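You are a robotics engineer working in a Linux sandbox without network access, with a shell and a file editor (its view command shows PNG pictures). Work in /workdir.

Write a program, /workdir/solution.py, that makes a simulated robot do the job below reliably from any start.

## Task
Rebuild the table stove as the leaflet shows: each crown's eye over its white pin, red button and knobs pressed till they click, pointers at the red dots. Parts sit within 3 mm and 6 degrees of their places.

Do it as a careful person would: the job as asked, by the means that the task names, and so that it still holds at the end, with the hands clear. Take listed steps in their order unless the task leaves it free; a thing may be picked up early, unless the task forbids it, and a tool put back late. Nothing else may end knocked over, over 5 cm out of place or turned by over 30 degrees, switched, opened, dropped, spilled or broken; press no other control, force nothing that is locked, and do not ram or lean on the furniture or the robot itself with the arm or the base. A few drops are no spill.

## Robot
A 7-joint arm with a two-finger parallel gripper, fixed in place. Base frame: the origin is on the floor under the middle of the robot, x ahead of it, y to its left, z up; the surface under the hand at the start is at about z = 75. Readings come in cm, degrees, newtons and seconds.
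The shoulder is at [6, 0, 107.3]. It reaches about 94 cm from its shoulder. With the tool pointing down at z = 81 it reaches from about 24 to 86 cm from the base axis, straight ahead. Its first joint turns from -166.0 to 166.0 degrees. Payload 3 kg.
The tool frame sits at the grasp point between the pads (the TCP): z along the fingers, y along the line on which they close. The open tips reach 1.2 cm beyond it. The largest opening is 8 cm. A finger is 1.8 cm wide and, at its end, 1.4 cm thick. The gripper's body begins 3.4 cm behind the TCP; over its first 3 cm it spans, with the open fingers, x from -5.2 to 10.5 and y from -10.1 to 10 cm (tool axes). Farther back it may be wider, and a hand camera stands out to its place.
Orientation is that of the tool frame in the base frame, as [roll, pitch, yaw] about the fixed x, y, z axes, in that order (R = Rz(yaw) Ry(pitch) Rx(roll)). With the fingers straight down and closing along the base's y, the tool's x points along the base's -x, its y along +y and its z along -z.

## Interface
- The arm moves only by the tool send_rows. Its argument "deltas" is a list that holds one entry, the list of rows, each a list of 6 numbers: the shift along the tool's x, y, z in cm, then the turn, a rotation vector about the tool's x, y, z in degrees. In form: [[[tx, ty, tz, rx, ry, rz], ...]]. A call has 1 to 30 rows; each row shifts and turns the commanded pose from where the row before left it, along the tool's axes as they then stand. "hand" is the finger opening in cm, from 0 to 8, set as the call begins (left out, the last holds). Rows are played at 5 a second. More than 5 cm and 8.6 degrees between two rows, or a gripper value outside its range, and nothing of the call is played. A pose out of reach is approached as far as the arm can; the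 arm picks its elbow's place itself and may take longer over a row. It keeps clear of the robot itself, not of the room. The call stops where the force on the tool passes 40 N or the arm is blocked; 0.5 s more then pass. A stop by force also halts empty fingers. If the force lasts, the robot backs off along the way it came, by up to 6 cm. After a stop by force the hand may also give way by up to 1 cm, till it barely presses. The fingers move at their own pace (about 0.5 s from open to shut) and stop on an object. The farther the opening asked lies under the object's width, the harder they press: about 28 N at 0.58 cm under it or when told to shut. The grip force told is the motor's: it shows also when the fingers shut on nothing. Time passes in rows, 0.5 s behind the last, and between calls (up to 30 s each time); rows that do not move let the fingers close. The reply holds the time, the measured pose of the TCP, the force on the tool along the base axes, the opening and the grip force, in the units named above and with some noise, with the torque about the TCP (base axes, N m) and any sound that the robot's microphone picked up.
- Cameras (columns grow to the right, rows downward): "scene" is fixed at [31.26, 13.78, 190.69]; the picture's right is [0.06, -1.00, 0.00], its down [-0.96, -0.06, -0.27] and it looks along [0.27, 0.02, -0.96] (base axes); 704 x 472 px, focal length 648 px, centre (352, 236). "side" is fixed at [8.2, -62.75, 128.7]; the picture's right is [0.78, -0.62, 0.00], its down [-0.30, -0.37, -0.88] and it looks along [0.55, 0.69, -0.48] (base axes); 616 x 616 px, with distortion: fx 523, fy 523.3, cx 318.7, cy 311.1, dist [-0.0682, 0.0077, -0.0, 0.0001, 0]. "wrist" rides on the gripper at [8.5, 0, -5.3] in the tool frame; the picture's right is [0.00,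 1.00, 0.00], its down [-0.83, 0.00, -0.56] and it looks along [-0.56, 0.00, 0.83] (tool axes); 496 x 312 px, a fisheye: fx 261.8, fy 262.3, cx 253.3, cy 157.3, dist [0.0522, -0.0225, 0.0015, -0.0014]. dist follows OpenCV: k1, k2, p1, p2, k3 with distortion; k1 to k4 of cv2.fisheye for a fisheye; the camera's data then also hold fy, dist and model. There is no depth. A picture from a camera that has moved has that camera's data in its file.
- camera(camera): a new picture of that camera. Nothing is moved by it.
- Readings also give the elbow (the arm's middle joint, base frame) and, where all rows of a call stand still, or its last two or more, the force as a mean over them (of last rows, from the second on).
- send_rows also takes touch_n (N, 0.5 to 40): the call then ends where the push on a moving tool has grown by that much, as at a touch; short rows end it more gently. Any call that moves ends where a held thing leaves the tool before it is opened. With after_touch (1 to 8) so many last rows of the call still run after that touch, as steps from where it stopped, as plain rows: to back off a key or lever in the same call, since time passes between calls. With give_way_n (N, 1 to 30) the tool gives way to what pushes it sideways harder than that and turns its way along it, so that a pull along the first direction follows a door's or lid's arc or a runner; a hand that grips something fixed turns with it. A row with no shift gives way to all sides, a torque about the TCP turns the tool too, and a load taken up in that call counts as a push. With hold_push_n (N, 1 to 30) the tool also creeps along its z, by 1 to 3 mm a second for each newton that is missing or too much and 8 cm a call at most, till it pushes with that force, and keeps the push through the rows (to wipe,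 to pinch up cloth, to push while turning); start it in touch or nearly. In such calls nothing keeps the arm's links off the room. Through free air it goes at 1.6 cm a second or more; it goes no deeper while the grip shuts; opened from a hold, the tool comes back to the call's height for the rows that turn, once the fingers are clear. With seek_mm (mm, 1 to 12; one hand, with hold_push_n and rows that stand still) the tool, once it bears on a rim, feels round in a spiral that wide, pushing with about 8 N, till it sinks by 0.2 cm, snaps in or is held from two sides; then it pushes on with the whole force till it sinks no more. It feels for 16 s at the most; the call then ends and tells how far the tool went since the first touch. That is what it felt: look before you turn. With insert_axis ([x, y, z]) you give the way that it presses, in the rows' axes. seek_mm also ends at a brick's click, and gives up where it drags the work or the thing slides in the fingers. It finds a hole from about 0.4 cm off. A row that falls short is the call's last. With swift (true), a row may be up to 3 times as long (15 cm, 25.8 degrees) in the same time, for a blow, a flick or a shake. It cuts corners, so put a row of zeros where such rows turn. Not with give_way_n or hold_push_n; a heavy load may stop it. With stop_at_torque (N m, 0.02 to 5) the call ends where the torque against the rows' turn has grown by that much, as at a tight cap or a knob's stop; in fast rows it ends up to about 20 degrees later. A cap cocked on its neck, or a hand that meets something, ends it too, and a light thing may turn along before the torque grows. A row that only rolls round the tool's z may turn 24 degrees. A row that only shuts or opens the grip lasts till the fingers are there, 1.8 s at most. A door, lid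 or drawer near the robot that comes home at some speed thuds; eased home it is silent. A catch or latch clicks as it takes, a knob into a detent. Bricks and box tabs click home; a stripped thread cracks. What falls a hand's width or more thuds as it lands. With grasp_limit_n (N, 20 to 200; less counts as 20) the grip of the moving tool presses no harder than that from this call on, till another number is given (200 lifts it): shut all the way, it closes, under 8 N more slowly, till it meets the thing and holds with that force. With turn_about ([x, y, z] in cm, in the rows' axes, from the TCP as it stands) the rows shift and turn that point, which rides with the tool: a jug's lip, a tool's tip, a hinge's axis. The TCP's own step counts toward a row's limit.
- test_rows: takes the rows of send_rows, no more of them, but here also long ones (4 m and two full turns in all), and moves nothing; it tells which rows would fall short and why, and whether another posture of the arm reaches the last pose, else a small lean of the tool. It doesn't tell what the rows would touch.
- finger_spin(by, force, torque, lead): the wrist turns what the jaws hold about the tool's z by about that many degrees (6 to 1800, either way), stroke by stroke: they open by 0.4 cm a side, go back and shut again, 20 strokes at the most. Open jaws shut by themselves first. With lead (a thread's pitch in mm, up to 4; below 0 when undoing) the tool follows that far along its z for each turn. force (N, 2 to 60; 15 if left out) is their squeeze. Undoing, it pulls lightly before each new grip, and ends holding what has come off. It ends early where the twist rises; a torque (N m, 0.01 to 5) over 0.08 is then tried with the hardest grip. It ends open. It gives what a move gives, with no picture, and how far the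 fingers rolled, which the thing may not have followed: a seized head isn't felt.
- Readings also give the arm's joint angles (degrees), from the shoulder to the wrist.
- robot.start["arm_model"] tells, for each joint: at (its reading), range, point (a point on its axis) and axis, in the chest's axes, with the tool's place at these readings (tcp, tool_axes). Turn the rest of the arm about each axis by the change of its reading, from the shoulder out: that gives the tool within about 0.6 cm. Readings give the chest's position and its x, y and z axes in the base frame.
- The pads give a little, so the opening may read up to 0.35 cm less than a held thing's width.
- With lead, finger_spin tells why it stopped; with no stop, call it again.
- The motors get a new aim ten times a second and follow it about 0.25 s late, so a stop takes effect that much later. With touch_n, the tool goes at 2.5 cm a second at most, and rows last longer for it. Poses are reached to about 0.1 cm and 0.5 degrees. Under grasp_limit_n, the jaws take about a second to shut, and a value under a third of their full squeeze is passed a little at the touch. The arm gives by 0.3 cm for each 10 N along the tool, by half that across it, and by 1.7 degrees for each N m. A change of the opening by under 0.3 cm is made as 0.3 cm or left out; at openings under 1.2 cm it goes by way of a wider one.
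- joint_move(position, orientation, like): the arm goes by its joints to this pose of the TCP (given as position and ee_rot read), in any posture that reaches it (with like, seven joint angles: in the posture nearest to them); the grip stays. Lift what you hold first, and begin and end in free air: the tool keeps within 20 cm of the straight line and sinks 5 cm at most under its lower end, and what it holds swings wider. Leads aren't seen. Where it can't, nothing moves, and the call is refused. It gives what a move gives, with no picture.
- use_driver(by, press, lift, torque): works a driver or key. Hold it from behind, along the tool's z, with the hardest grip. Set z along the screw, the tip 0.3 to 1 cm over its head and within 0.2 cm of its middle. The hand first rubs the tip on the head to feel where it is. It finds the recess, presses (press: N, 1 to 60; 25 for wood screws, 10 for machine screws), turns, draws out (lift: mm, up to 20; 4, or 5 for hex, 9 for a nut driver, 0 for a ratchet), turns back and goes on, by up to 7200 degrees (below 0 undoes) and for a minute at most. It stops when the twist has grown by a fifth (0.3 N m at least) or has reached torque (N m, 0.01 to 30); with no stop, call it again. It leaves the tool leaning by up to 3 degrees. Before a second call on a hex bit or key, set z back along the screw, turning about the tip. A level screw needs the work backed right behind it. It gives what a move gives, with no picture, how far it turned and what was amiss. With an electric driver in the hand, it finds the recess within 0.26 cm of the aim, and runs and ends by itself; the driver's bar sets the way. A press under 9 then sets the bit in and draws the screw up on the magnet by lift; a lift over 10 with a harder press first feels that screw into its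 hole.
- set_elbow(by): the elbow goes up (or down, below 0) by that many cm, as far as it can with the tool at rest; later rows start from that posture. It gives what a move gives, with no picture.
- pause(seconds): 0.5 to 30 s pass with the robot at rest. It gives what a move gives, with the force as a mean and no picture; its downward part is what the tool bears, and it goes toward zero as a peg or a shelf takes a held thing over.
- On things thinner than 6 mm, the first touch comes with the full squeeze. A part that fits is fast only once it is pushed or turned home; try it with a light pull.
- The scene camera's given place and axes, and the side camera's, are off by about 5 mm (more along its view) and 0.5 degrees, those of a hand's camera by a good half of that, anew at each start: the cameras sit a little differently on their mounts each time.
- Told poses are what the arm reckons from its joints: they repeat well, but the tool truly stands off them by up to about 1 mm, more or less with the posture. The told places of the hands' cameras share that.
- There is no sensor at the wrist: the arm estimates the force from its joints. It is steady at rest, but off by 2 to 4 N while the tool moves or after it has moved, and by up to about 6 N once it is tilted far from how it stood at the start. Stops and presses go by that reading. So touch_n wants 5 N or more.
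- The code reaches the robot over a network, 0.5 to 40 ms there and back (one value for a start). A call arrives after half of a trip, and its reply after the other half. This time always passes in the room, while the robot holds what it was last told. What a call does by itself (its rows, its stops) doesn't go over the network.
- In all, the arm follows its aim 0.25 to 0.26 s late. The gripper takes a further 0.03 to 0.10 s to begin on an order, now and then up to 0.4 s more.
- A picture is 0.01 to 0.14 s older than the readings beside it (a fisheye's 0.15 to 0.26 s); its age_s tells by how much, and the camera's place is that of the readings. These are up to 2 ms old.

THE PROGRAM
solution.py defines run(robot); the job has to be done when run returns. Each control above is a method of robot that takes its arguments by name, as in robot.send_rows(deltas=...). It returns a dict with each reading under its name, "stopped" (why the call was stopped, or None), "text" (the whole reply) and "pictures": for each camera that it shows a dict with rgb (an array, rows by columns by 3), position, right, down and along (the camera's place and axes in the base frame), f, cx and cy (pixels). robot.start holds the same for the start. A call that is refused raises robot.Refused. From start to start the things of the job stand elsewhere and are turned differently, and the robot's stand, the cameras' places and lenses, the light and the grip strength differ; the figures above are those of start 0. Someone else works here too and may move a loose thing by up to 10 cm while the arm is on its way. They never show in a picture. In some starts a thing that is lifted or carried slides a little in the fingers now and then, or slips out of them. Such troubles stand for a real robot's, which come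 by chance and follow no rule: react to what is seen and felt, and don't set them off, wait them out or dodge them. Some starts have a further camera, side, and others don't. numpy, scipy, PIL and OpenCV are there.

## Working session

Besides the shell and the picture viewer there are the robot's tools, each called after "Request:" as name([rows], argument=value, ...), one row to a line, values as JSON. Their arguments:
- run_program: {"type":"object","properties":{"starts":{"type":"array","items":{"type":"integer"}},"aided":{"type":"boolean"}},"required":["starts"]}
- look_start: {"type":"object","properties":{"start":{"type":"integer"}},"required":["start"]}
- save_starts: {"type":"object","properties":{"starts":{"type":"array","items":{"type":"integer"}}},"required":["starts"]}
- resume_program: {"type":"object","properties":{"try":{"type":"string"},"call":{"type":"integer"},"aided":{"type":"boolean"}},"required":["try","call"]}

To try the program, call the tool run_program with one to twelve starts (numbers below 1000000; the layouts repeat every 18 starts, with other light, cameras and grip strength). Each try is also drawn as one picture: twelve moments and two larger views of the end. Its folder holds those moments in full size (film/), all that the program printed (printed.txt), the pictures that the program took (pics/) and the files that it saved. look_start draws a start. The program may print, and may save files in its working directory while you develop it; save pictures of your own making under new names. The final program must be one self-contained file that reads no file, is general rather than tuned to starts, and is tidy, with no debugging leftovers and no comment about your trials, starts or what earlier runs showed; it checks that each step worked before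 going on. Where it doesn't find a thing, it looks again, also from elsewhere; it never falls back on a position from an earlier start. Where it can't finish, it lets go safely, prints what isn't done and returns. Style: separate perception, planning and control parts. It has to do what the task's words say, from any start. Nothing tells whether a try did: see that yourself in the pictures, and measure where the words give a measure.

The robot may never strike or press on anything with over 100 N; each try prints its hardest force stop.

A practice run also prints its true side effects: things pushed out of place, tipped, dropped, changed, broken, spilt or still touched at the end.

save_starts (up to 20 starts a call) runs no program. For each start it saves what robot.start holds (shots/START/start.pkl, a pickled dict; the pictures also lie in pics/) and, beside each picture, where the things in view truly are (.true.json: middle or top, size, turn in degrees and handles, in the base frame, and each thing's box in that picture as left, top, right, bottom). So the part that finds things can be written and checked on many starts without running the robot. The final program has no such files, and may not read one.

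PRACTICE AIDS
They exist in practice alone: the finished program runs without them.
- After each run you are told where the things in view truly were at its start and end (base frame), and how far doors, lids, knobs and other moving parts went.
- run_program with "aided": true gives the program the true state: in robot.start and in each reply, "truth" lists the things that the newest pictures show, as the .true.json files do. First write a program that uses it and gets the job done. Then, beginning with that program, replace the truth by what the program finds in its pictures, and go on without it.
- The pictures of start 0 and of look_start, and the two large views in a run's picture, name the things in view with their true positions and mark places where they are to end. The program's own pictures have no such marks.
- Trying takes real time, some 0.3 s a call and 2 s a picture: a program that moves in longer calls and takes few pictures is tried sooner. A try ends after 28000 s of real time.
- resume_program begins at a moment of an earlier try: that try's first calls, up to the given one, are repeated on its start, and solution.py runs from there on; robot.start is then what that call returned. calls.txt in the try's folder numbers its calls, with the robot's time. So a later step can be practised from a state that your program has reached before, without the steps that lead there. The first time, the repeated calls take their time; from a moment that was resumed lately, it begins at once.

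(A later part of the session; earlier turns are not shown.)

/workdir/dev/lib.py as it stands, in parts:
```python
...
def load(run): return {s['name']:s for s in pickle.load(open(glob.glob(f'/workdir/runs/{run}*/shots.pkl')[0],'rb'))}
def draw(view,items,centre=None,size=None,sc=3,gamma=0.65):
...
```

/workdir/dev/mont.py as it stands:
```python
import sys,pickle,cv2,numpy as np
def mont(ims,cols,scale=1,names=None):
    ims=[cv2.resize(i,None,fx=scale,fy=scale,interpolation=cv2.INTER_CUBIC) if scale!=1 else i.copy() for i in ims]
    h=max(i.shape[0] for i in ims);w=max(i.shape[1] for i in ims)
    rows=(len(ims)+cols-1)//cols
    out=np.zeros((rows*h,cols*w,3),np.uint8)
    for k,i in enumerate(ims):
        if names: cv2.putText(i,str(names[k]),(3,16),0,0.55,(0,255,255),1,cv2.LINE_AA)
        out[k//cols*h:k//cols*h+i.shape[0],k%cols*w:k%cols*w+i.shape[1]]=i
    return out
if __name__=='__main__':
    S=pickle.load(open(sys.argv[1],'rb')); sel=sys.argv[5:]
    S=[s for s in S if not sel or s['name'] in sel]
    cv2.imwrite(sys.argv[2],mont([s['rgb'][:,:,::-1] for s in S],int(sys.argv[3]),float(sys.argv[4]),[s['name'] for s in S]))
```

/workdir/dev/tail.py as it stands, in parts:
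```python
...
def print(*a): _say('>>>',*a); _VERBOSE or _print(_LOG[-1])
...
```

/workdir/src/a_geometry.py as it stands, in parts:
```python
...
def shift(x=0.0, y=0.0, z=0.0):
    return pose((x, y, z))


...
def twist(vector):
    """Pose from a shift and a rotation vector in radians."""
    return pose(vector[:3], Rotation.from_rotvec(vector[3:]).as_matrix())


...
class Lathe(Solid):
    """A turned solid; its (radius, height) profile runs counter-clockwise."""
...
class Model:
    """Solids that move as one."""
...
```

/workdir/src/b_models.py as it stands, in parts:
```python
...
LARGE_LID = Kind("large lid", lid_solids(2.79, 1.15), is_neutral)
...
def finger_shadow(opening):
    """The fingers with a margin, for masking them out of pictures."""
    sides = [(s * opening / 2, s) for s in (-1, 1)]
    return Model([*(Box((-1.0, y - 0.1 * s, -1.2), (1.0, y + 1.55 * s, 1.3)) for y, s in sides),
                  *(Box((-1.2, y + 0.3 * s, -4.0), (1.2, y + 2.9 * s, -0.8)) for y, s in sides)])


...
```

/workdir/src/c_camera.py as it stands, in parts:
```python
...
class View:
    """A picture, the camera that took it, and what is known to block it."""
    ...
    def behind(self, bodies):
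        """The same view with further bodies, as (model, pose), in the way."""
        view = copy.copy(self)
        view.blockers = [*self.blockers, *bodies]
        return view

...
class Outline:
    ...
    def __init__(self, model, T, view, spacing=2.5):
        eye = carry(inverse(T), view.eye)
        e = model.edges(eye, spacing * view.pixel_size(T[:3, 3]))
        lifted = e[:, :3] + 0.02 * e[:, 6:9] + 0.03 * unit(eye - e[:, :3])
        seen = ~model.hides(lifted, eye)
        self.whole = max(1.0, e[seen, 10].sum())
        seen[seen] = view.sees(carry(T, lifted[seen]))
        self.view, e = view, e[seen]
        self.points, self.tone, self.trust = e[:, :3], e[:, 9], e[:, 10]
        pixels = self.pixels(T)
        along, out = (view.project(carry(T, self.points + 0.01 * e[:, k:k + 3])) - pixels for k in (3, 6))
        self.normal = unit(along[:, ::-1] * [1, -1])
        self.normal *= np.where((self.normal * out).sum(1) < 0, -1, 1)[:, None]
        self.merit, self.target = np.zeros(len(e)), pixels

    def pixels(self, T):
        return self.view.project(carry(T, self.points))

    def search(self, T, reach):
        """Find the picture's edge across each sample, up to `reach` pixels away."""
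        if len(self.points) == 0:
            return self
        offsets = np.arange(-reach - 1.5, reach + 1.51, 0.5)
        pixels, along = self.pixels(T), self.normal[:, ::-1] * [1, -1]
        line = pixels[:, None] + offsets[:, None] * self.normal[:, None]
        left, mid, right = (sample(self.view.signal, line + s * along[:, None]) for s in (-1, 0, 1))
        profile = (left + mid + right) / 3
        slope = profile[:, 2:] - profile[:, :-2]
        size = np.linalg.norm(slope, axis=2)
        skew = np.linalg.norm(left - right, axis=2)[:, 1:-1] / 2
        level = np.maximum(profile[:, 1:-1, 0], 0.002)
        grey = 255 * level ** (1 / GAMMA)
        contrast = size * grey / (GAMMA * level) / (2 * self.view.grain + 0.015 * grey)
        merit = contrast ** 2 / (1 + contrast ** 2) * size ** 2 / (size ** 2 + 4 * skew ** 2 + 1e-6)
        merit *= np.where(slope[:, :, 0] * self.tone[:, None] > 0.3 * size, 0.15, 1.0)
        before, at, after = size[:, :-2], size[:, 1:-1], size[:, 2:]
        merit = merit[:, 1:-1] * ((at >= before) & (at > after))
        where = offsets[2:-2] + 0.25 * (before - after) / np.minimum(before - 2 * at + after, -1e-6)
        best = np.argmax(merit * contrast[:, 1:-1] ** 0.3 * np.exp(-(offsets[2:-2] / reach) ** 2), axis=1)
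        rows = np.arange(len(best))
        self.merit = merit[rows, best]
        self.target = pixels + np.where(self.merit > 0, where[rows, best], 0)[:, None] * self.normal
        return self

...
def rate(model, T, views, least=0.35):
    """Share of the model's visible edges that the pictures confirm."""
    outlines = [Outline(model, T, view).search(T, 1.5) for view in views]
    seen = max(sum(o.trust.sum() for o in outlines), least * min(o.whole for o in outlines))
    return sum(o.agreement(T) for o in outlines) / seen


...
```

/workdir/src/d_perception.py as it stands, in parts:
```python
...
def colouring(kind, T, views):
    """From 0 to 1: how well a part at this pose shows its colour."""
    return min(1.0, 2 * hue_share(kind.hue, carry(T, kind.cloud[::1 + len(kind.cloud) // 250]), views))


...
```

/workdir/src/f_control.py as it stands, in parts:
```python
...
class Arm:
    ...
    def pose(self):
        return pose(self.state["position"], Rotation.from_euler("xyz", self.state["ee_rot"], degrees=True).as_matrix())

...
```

```bash
cd /workdir; head -120 runs/009_start13/log.txt | cut -c1-220; tail -1 runs/009_start13/log.txt
```

```text
#20 t36 calibrate 6 views stove (61.76 20.96 81.69 yaw -89.9 lean 0.0) corr [0.11 0.04 -0.21 | 0.2 -0.2 -0.1] rates [np.float64(0.81), np.float64(0.82), np.float64(0.78), np.float64(0.76), np.float64(0.78), np.float64(0.
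#22 t43 take_stock left drip ring (56.38 56.09 75.73 yaw -0.0 lean 1.2); right drip ring (49.26 -15.99 76.20 yaw 0.0 lean 0.7); large crown (76.79 44.56 75.78 yaw -114.7 lean 3.1); small crown (76.92 -2.70 75.81 yaw -66.
#29 t62   identify 2 views score 0.62 (56.46 55.97 76.10 yaw 0.0 lean 0.6)
#29 t62 examine left drip ring at [56.4 56.1 76.5] -> True (56.46 55.97 76.10 yaw -160.6 lean 0.6)
#29 t62 plan_grasp left drip ring cost 0.6 [0.00 -5.86 1.96 | 0.0 -23.5 178.5] head 89 lean 14 reach 61.0 bend 33 roll -19
#33 t66   fit in take score 0.68 change [-0.06 0.01 0.01 | 0.7 0.2 0.1]
#40 t75 find_in_hand score 0.55 change [0.01 -0.02 -0.07 | -0.8 0.2 0.1] width 0.12
#45 t82 find_in_hand score 0.57 change [0.01 0.03 -0.04 | 0.3 -0.1 0.0] width 0.12
#45 t82   fit in track_stove score 0.76 change [-0.04 0.02 0.02 | -0.0 -0.0 0.0]
#49 t85 find_in_hand score 0.66 change [-0.01 0.00 0.02 | 0.2 -0.1 -0.1] width 0.12
#49 t85   fit in track_stove score 0.68 change [0.02 -0.01 -0.02 | -0.0 0.0 -0.0]
#53 t91 insert left drip ring True left [0.02 0.10 0.03 | -0.2 -0.0 -0.2] head 10 lean 29 reach 64.2 bend 68 roll 41 j7 47.9
#58 t97   fit in track_stove score 0.72 change [-0.01 -0.00 0.01 | 0.0 -0.0 0.0]
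#58 t97   fit in sits_well score 0.61 change [-0.07 -0.06 -0.09 | 0.0 -0.0 0.0]
#58 t97 sits_well left drip ring True [-0.07 -0.06 -0.09 | 0.0 -0.0 0.0]
#58 t97 install ==== left drip ring True
#66 t108   identify 2 views score 0.71 (49.25 -15.81 76.12 yaw -0.2 lean 0.5)
#66 t108 examine right drip ring at [ 49.3 -16.   77. ] -> True (49.25 -15.81 76.12 yaw -131.8 lean 0.5)
#66 t108 plan_grasp right drip ring cost 0.5 [0.00 -5.86 1.96 | 15.0 0.0 0.0] head -12 lean 15 reach 41.8 bend 28 roll -45
#70 t115   fit in take score 0.70 change [0.06 0.04 0.01 | 0.4 -0.1 -0.1]
#78 t124 find_in_hand score 0.63 change [-0.09 -0.05 -0.07 | 0.3 1.0 1.2] width 0.24
#83 t130 find_in_hand score 0.60 change [-0.01 0.01 -0.07 | -0.3 -0.2 0.2] width 0.24
#83 t130   fit in track_stove score 0.75 change [0.02 -0.04 0.00 | -0.0 0.0 -0.0]
#87 t133 find_in_hand score 0.64 change [-0.01 -0.01 0.05 | -0.3 -0.0 0.0] width 0.24
#87 t133   fit in track_stove score 0.65 change [-0.02 -0.01 -0.00 | 0.0 0.0 0.0]
#91 t139 insert right drip ring True left [-0.01 -0.06 0.06 | 0.1 -0.0 -0.0] head 9 lean 29 reach 54.6 bend 52 roll -36 j7 -32.2
#96 t145   fit in track_stove score 0.73 change [0.02 0.05 -0.01 | -0.0 -0.0 -0.0]
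#96 t145   fit in sits_well score 0.63 change [0.04 -0.03 -0.08 | -0.0 0.1 -0.0]
#96 t145 sits_well right drip ring True [0.04 -0.03 -0.08 | -0.0 0.1 -0.0]
#96 t145 install ==== right drip ring True
#105 t155   identify 2 views score 0.55 (76.87 44.55 76.19 yaw -115.1 lean 0.8)
#105 t155   identify 2 views score 0.55 (76.87 44.55 76.19 yaw -115.1 lean 0.7)
#105 t155 examine large crown at [76.8 44.6 76.8] -> True (76.87 44.55 76.19 yaw -115.1 lean 0.8)
#105 t155 plan_grasp large crown cost 3.1 [0.21 -0.25 2.30 | 18.1 -8.5 129.0] head 15 lean 16 reach 70.5 bend 44 roll 23
#109 t163   fit in take score 0.50 change [-0.01 -0.01 -0.01 | -0.2 0.1 0.2]
#117 t172 find_in_hand score 0.67 change [0.02 -0.03 0.09 | 0.5 0.2 -0.3] width 5.44
#121 t176 find_in_hand score 0.72 change [0.00 -0.01 0.01 | -0.0 -0.1 0.2] width 5.44
#121 t176   fit in track_stove score 0.68 change [-0.01 0.00 0.03 | 0.0 -0.0 0.0]
#125 t179 find_in_hand score 0.62 change [0.00 0.01 -0.01 | -0.0 -0.1 -0.1] width 5.44
#125 t179   fit in track_stove score 0.69 change [0.00 0.01 0.01 | -0.0 -0.0 -0.0]
#129 t184    ! stopped in row 8: the force on the tool changed by as much a None [64.88, 29.54, 85.02] [-0.9, 0.1, -0.6] 5.44 
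#131 t187 insert large crown True left [-0.02 -0.03 0.02 | -0.0 -0.0 -0.1] head 40 lean 16 reach 52.2 bend 18 roll -23 j7 -12.9
#136 t193   fit in track_stove score 0.74 change [0.02 -0.02 -0.00 | -0.0 0.0 0.0]
#136 t193   fit in sits_well score 0.50 change [0.03 0.08 -0.01 | 0.0 -0.2 -0.5]
#136 t193 sits_well large crown True [0.03 0.08 -0.01 | 0.0 -0.2 -0.5]
#136 t193 install ==== large crown True
#143 t202   identify 2 views score 0.63 (76.87 -2.61 76.18 yaw -65.3 lean 0.6)
#143 t202 examine small crown at [76.9 -2.7 76.9] -> True (76.87 -2.61 76.18 yaw -65.3 lean 0.6)
#143 t202 plan_grasp small crown cost 0.0 [0.00 0.00 2.35 | -0.0 -0.0 -125.0] head 170 lean 1 reach 62.5 bend 43 roll -172
#147 t206   fit in take score 0.56 change [-0.01 0.00 0.06 | 0.0 0.2 0.2]
#155 t215 find_in_hand score 0.69 change [-0.00 -0.05 0.05 | 0.5 0.0 0.1] width 4.12
#159 t219 find_in_hand score 0.60 change [0.02 -0.00 -0.05 | 0.1 0.1 0.2] width 4.12
#159 t219   fit in track_stove score 0.62 change [0.01 -0.02 -0.03 | 0.1 0.0 -0.0]
#162 t221 find_in_hand score 0.62 change [0.00 0.04 0.01 | 0.3 0.3 0.4] width 4.12
#162 t221   fit in track_stove score 0.64 change [-0.03 -0.00 0.02 | 0.0 -0.0 -0.0]
#165 t227    ! stopped in row 15: the force on the tool changed by as much  None [65.14, 12.2, 84.56] [-1.3, -1.0, 1.5] 4.12 
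#165 t227 insert small crown True left [0.04 -0.05 0.00 | 0.1 0.1 0.1] head 144 lean 1 reach 51.2 bend 35 roll -133 j7 -118.3
#170 t233   fit in track_stove score 0.72 change [0.01 0.01 -0.01 | -0.0 0.0 -0.0]
#170 t233   fit in sits_well score 0.49 change [-0.03 -0.01 -0.03 | -0.6 -0.1 0.6]
#170 t233 sits_well small crown True [-0.03 -0.01 -0.03 | -0.6 -0.1 0.6]
#170 t233 install ==== small crown True
#177 t242   identify 2 views score 0.27 (68.16 44.56 76.12 yaw 0.0 lean 0.3)
#177 t242   identify 2 views score 0.28 (68.27 44.34 76.35 yaw 0.4 lean 17.1)
#177 t242 examine large lid at [68.1 44.5 76.8] -> False (68.05 44.56 76.07 yaw 0.0 lean 0.9)
#179 t248   fit in survey score 0.75 change [0.01 0.01 0.01 | -0.0 -0.0 -0.0]
#179 t248 take_stock large lid (68.05 44.56 76.07 yaw 0.0 lean 1.0); small lid (68.07 -2.67 76.27 yaw 0.0 lean 1.2); left pan support (73.43 56.28 75.84 yaw 80.1 lean 0.6); right pan support (73.53 -14.36 75.98 yaw 10.0 
#186 t266   identify 2 views score 0.29 (67.99 44.68 76.13 yaw -0.0 lean 2.9)
#186 t266   identify 2 views score 0.28 (67.80 44.90 76.49 yaw 0.1 lean 7.9)
#186 t266 examine large lid at [68.1 44.5 76.8] -> False (68.05 44.56 76.07 yaw 0.0 lean 1.0)
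#196 t277   identify 2 views score 0.17 (87.10 11.18 74.73 yaw 0.0 lean 3.4)
#196 t277   identify 2 views score 0.20 (87.41 8.94 77.81 yaw 6.1 lean 97.5)
#196 t277 examine large lid at [86.8  9.7 75.9] -> False (68.05 44.56 76.07 yaw 0.0 lean 1.0)
#207 t289   identify 2 views score 0.09 (86.48 4.49 74.56 yaw -0.0 lean 2.5)
#207 t289   identify 2 views score 0.19 (89.65 4.19 78.08 yaw -7.2 lean 90.9)
#207 t289 examine large lid at [86.9  5.1 75.8] -> False (68.05 44.56 76.07 yaw 0.0 lean 1.0)
#218 t300   identify 2 views score 0.08 (89.82 18.51 75.00 yaw -0.0 lean 3.5)
#218 t300   identify 2 views score 0.18 (88.72 18.64 77.31 yaw 0.3 lean 63.5)
#218 t300 examine large lid at [87.3 18.7 75.5] -> False (68.05 44.56 76.07 yaw 0.0 lean 1.0)
#218 t300 >>> The large lid: it is not to be seen.
#222 t308   fit in survey score 0.75 change [0.01 0.01 0.01 | -0.0 -0.0 -0.0]
#222 t308 take_stock large lid (68.05 44.56 76.06 yaw 0.0 lean 1.0); small lid (68.07 -2.67 76.27 yaw 0.0 lean 1.1); left pan support (73.44 56.28 75.83 yaw 80.1 lean 0.6); right pan support (73.53 -14.36 76.00 yaw 10.0 
#229 t321   identify 2 views score 0.42 (68.13 44.59 76.15 yaw 0.1 lean 1.0)
#229 t321   identify 2 views score 0.42 (68.14 44.58 76.14 yaw 0.1 lean 0.3)
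#229 t321 examine large lid at [68.1 44.6 76.8] -> True (68.13 44.59 76.15 yaw -151.5 lean 1.0)
#229 t321 plan_grasp large lid cost 1.5 [0.08 0.00 1.75 | 0.0 4.0 0.0] head 109 lean 4 reach 69.1 bend 58 roll -70
#233 t330   fit in take score 0.33 change [-0.07 -0.00 -0.04 | -0.4 0.2 -0.0]
#233 t330 >>> The large lid: it is no longer where it was.
#243 t342   identify 2 views score 0.32 (68.14 44.58 76.11 yaw -0.0 lean 0.7)
#243 t342   identify 2 views score 0.32 (68.14 44.58 76.10 yaw 0.1 lean 0.8)
#243 t342 examine large lid at [68.1 44.6 76.9] -> False (68.13 44.59 76.15 yaw 108.5 lean 1.0)
#245 t346   fit in survey score 0.75 change [0.01 0.01 0.01 | -0.0 -0.0 -0.0]
#245 t346 take_stock large lid (68.05 44.57 76.05 yaw 0.0 lean 1.1); small lid (68.07 -2.67 76.26 yaw 0.0 lean 1.2); left pan support (73.43 56.28 75.85 yaw 80.1 lean 0.6); right pan support (73.52 -14.36 76.00 yaw 10.0 
#252 t359   identify 2 views score 0.42 (68.13 44.59 76.15 yaw 0.1 lean 0.9)
#252 t359   identify 2 views score 0.42 (68.12 44.59 76.16 yaw 0.1 lean 1.1)
#252 t359 examine large lid at [68.1 44.6 76.8] -> False (68.05 44.57 76.05 yaw 0.0 lean 1.1)
#262 t371   identify 2 views score 0.07 (86.58 10.67 74.63 yaw -0.0 lean 3.0)
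#262 t371   identify 2 views score 0.21 (87.51 8.94 77.76 yaw 6.0 lean 97.6)
#262 t371 examine large lid at [86.8  9.7 75.8] -> False (68.05 44.57 76.05 yaw 0.0 lean 1.1)
#273 t382   identify 2 views score 0.10 (85.91 4.90 74.95 yaw 0.0 lean 8.0)
#273 t382   identify 2 views score 0.18 (89.60 4.23 78.13 yaw -6.5 lean 91.5)
#273 t382 examine large lid at [86.9  5.1 75.8] -> False (68.05 44.57 76.05 yaw 0.0 lean 1.1)
#284 t394   identify 2 views score 0.12 (86.89 24.81 75.27 yaw 0.0 lean 1.5)
#284 t394   identify 2 views score 0.26 (87.52 22.21 77.73 yaw 5.3 lean 142.5)
#284 t394 examine large lid at [88.4 23.7 75.6] -> False (68.05 44.57 76.05 yaw 0.0 lean 1.1)
#284 t394 >>> The large lid: it is not to be seen.
#288 t403   fit in survey score 0.75 change [0.01 0.01 0.01 | -0.0 -0.0 -0.0]
#288 t403 take_stock large lid (68.05 44.56 76.07 yaw 0.0 lean 1.1); small lid (68.07 -2.67 76.27 yaw 0.0 lean 1.2); left pan support (73.43 56.28 75.84 yaw 80.0 lean 0.6); right pan support (73.53 -14.36 76.00 yaw 10.0 
#295 t419   identify 2 views score 0.37 (68.17 44.56 76.11 yaw 0.0 lean 0.3)
#295 t419   identify 2 views score 0.36 (68.12 44.60 76.18 yaw 0.4 lean 2.1)
#295 t419 examine large lid at [68.1 44.5 76.8] -> False (68.05 44.56 76.07 yaw 0.0 lean 1.1)
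#305 t430   identify 2 views score 0.26 (90.34 10.65 75.30 yaw 0.0 lean 9.4)
#305 t430   identify 2 views score 0.28 (89.49 10.17 77.65 yaw 2.0 lean 86.3)
#305 t430 examine large lid at [89.3  9.7 75.8] -> False (68.05 44.56 76.07 yaw 0.0 lean 1.1)
#316 t440   identify 2 views score 0.10 (85.86 9.71 75.05 yaw -0.0 lean 7.3)
#316 t440   identify 2 views score 0.29 (90.44 9.60 77.13 yaw 5.4 lean 84.1)
#316 t440 examine large lid at [86.8  9.7 75.9] -> False (68.05 44.56 76.07 yaw 0.0 lean 1.1)
#327 t452   identify 2 views score 0.12 (86.23 3.97 75.10 yaw 0.0 lean 4.3)
#327 t452   identify 2 views score 0.19 (87.59 5.50 77.82 yaw 5.5 lean 80.3)
#327 t452 examine large lid at [86.9  5.1 75.8] -> False (68.05 44.56 76.07 yaw 0.0 lean 1.1)
#327 t452 >>> The large lid: it is not to be seen.
#456 t632 cpu 77
```

View /workdir/runs/009_start13/film.png

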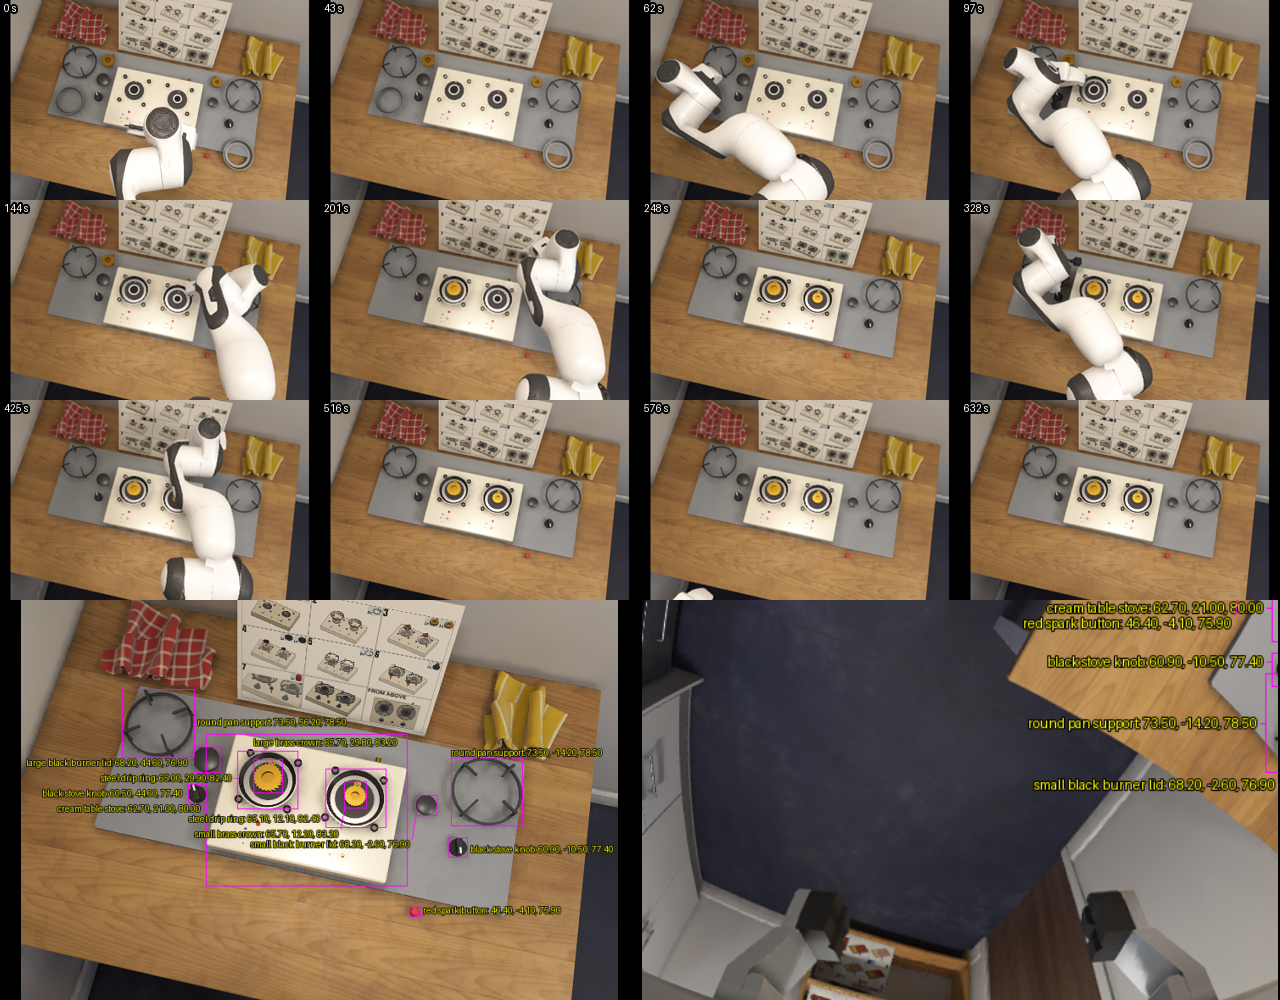

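```bash
cd /workdir; export OMP_NUM_THREADS=1 OPENBLAS_NUM_THREADS=1
cat >> dev/lib.py <<'E'
import re
class Rec:
    def __init__(s,run):
        s.dir=glob.glob(f'/workdir/runs/{run}*')[0]; s.log=pickle.load(open(s.dir+'/rec.pkl','rb')); s.txt=open(s.dir+'/log.txt').read()
        m=re.findall(r'corr \[(.*?)\]',s.txt); u=np.array(m[-1].replace('|','').split(),float) if m else np.zeros(6); s.corr=twist(np.r_[u[:3],np.radians(u[3:])])
    def state(s,i):
        while 'position' not in s.log[i][2]: i-=1
        return s.log[i][2]
    def tool(s,i): r=s.state(i); return pose(r['position'],Rotation.from_euler('xyz',r['ee_rot'],degrees=True).as_matrix())
    def pics(s,a,b): return [i for i in range(a,min(b+1,len(s.log))) if s.log[i][0]=='camera']
    def view(s,i):
        (n,p),=s.log[i][2]['pictures'].items(); p=dict(p); p['rgb']=cv2.imdecode(p['rgb'],1)
        return View(p,s.corr).behind([(finger_shadow(s.state(i)['grip_width']),s.tool(i))]) if n=='wrist' else View(p)
def grid(ims,n,path='/workdir/v/a.png'):
    ims=list(ims)
    while len(ims)%n: ims.append(0*ims[0])
    cv2.imwrite(path,np.vstack([np.hstack(ims[i:i+n]) for i in range(0,len(ims),n)]))
E
cat > dev/q1.py <<'E'
exec(open('/workdir/dev/lib.py').read())
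r=Rec('009'); T=shift(68.13,44.59,76.15); ims=[]
for i in r.pics(171,177)+r.pics(223,233)+r.pics(290,295)[:1]:
    v=r.view(i); print(i,rate(LARGE_LID.model,T,[v]),colouring(LARGE_LID,T,[v]),v.grain)
    ims.append(draw(v,[(LARGE_LID.model,T)],T[:3,3]+[0,0,1],150,3))
grid(ims,3)
E
python dev/q1.py
```

```text
174 0.21931691552362112 1.0 0.801336669921875
177 0.25614217421504537 1.0 0.7324527740478516
226 0.3641667092252003 1.0 0.7121337890625
229 0.4524268317609777 1.0 0.8228630065917969
233 0.1896684785505144 1.0 0.6567634582519531
292 0.4375567721963569 1.0 0.7561553955078125
```

View /workdir/v/a.png

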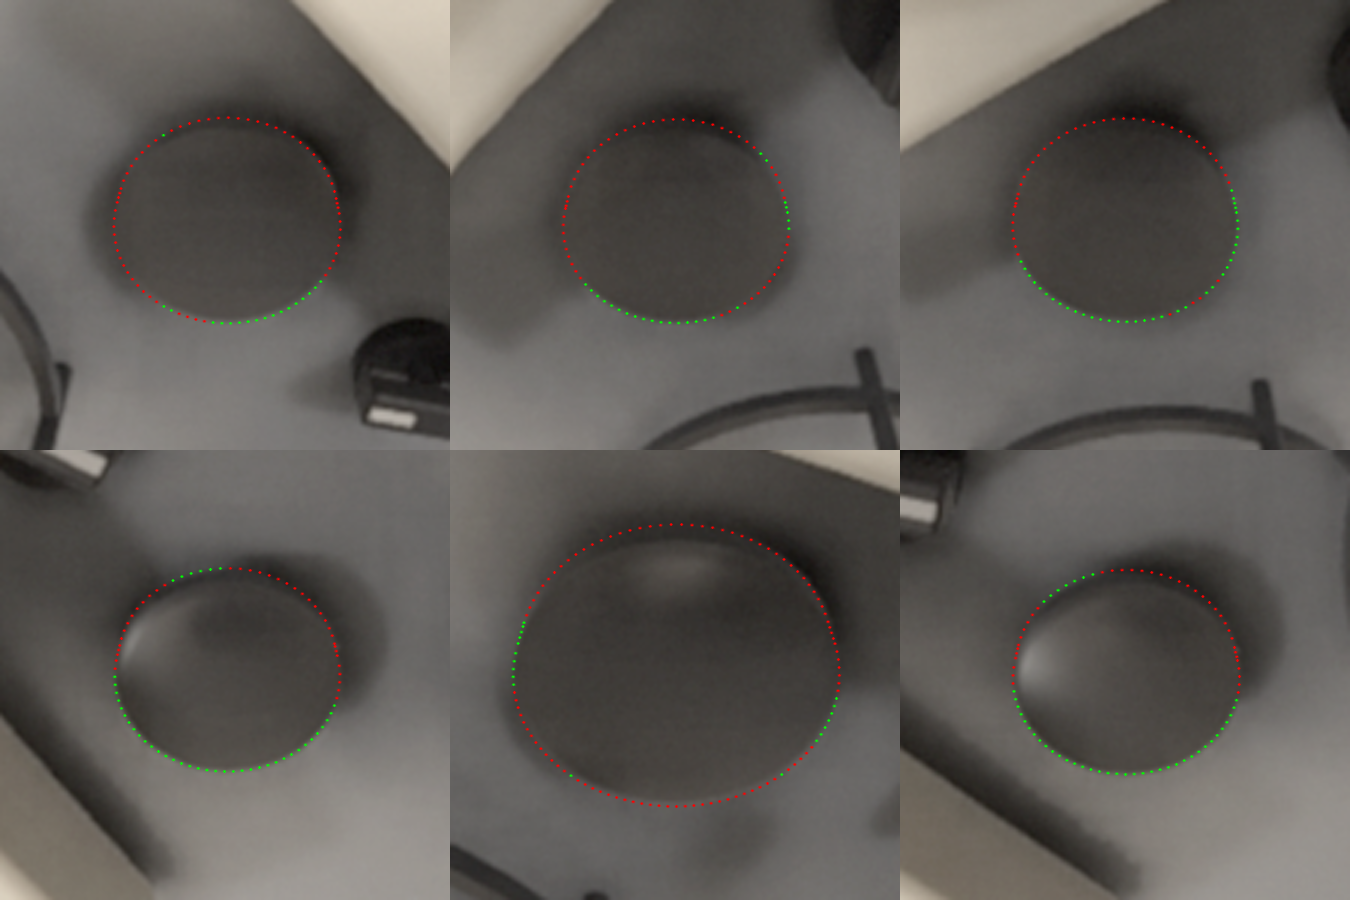

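```bash
cd /workdir; export OMP_NUM_THREADS=1 OPENBLAS_NUM_THREADS=1
cp -r src /tmp/src_v1
python - <<'E'
s=open('src/c_camera.py').read()
s=s.replace('''        self.merit, self.target = np.zeros(len(e)), pixels

''','''        self.merit, self.target = np.zeros(len(e)), pixels
        self.links = [(np.linalg.norm(pixels[k:] - pixels[:-k], axis=1) < (k + 0.6) * spacing)
                      & ((self.normal[k:] * self.normal[:-k]).sum(1) > 0.96) for k in (1, 2)]

    def pool(self, values):
        """Average each sample's values with those of its neighbours along the edge."""
        total, count = values.copy(), np.ones(len(values))
        for k, linked in enumerate(self.links, 1):
            total[k:][linked] += values[:-k][linked]
            total[:-k][linked] += values[k:][linked]
            count[k:] += linked
            count[:-k] += linked
        return total / count[:, None, None], count[:, None]

''')
s=s.replace('''        profile = (left + mid + right) / 3
''','''        (profile, count), (across, _) = self.pool((left + mid + right) / 3), self.pool(left - right)
''').replace("skew = np.linalg.norm(left - right, axis=2)","skew = np.linalg.norm(across, axis=2)").replace("(2 * self.view.grain + 0.015 * grey)","(2 * self.view.grain / np.sqrt(count) + 0.012 * grey)")
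open('src/c_camera.py','w').write(s)
E
cat > dev/q1.py <<'E'
exec(open('/workdir/dev/lib.py').read())
r=Rec('009'); T=shift(68.13,44.59,76.15); ims=[]
prof=[(0, 0), (1.15, 0), (1.15, 0.7), (2.79, 0.7), (2.79, 1.39), (2.29, 1.48), (0, 1.5)]
Ms=[Model([Lathe(prof,tone=t,creases=c)]) for t,c in ((-1,()),(0,()),(0,(4,)))]
for i in r.pics(171,177)+r.pics(223,233)+r.pics(290,295)[:1]:
    v=r.view(i); print(i,[round(rate(M,T,[v]),2) for M in Ms],'null',[round(np.mean([rate(M,shift(dx,dy)@T,[v]) for dx,dy in ((1,0),(0,1),(-1,0),(0,-1),(6,0),(5,3))]),2) for M in Ms])
    ims.append(draw(v,[(Ms[2],T)],T[:3,3]+[0,0,1],150,3,0.45))
grid(ims,3)
E
python dev/q1.py
```

```text
174 [np.float64(0.25), np.float64(0.42), np.float64(0.4)] null [np.float64(0.05), np.float64(0.06), np.float64(0.06)]
177 [np.float64(0.3), np.float64(0.32), np.float64(0.31)] null [np.float64(0.05), np.float64(0.07), np.float64(0.06)]
226 [np.float64(0.43), np.float64(0.47), np.float64(0.43)] null [np.float64(0.05), np.float64(0.06), np.float64(0.06)]
229 [np.float64(0.49), np.float64(0.55), np.float64(0.52)] null [np.float64(0.05), np.float64(0.08), np.float64(0.08)]
233 [np.float64(0.21), np.float64(0.29), np.float64(0.29)] null [np.float64(0.05), np.float64(0.06), np.float64(0.07)]
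292 [np.float64(0.47), np.float64(0.51), np.float64(0.47)] null [np.float64(0.05), np.float64(0.07), np.float64(0.07)]
```

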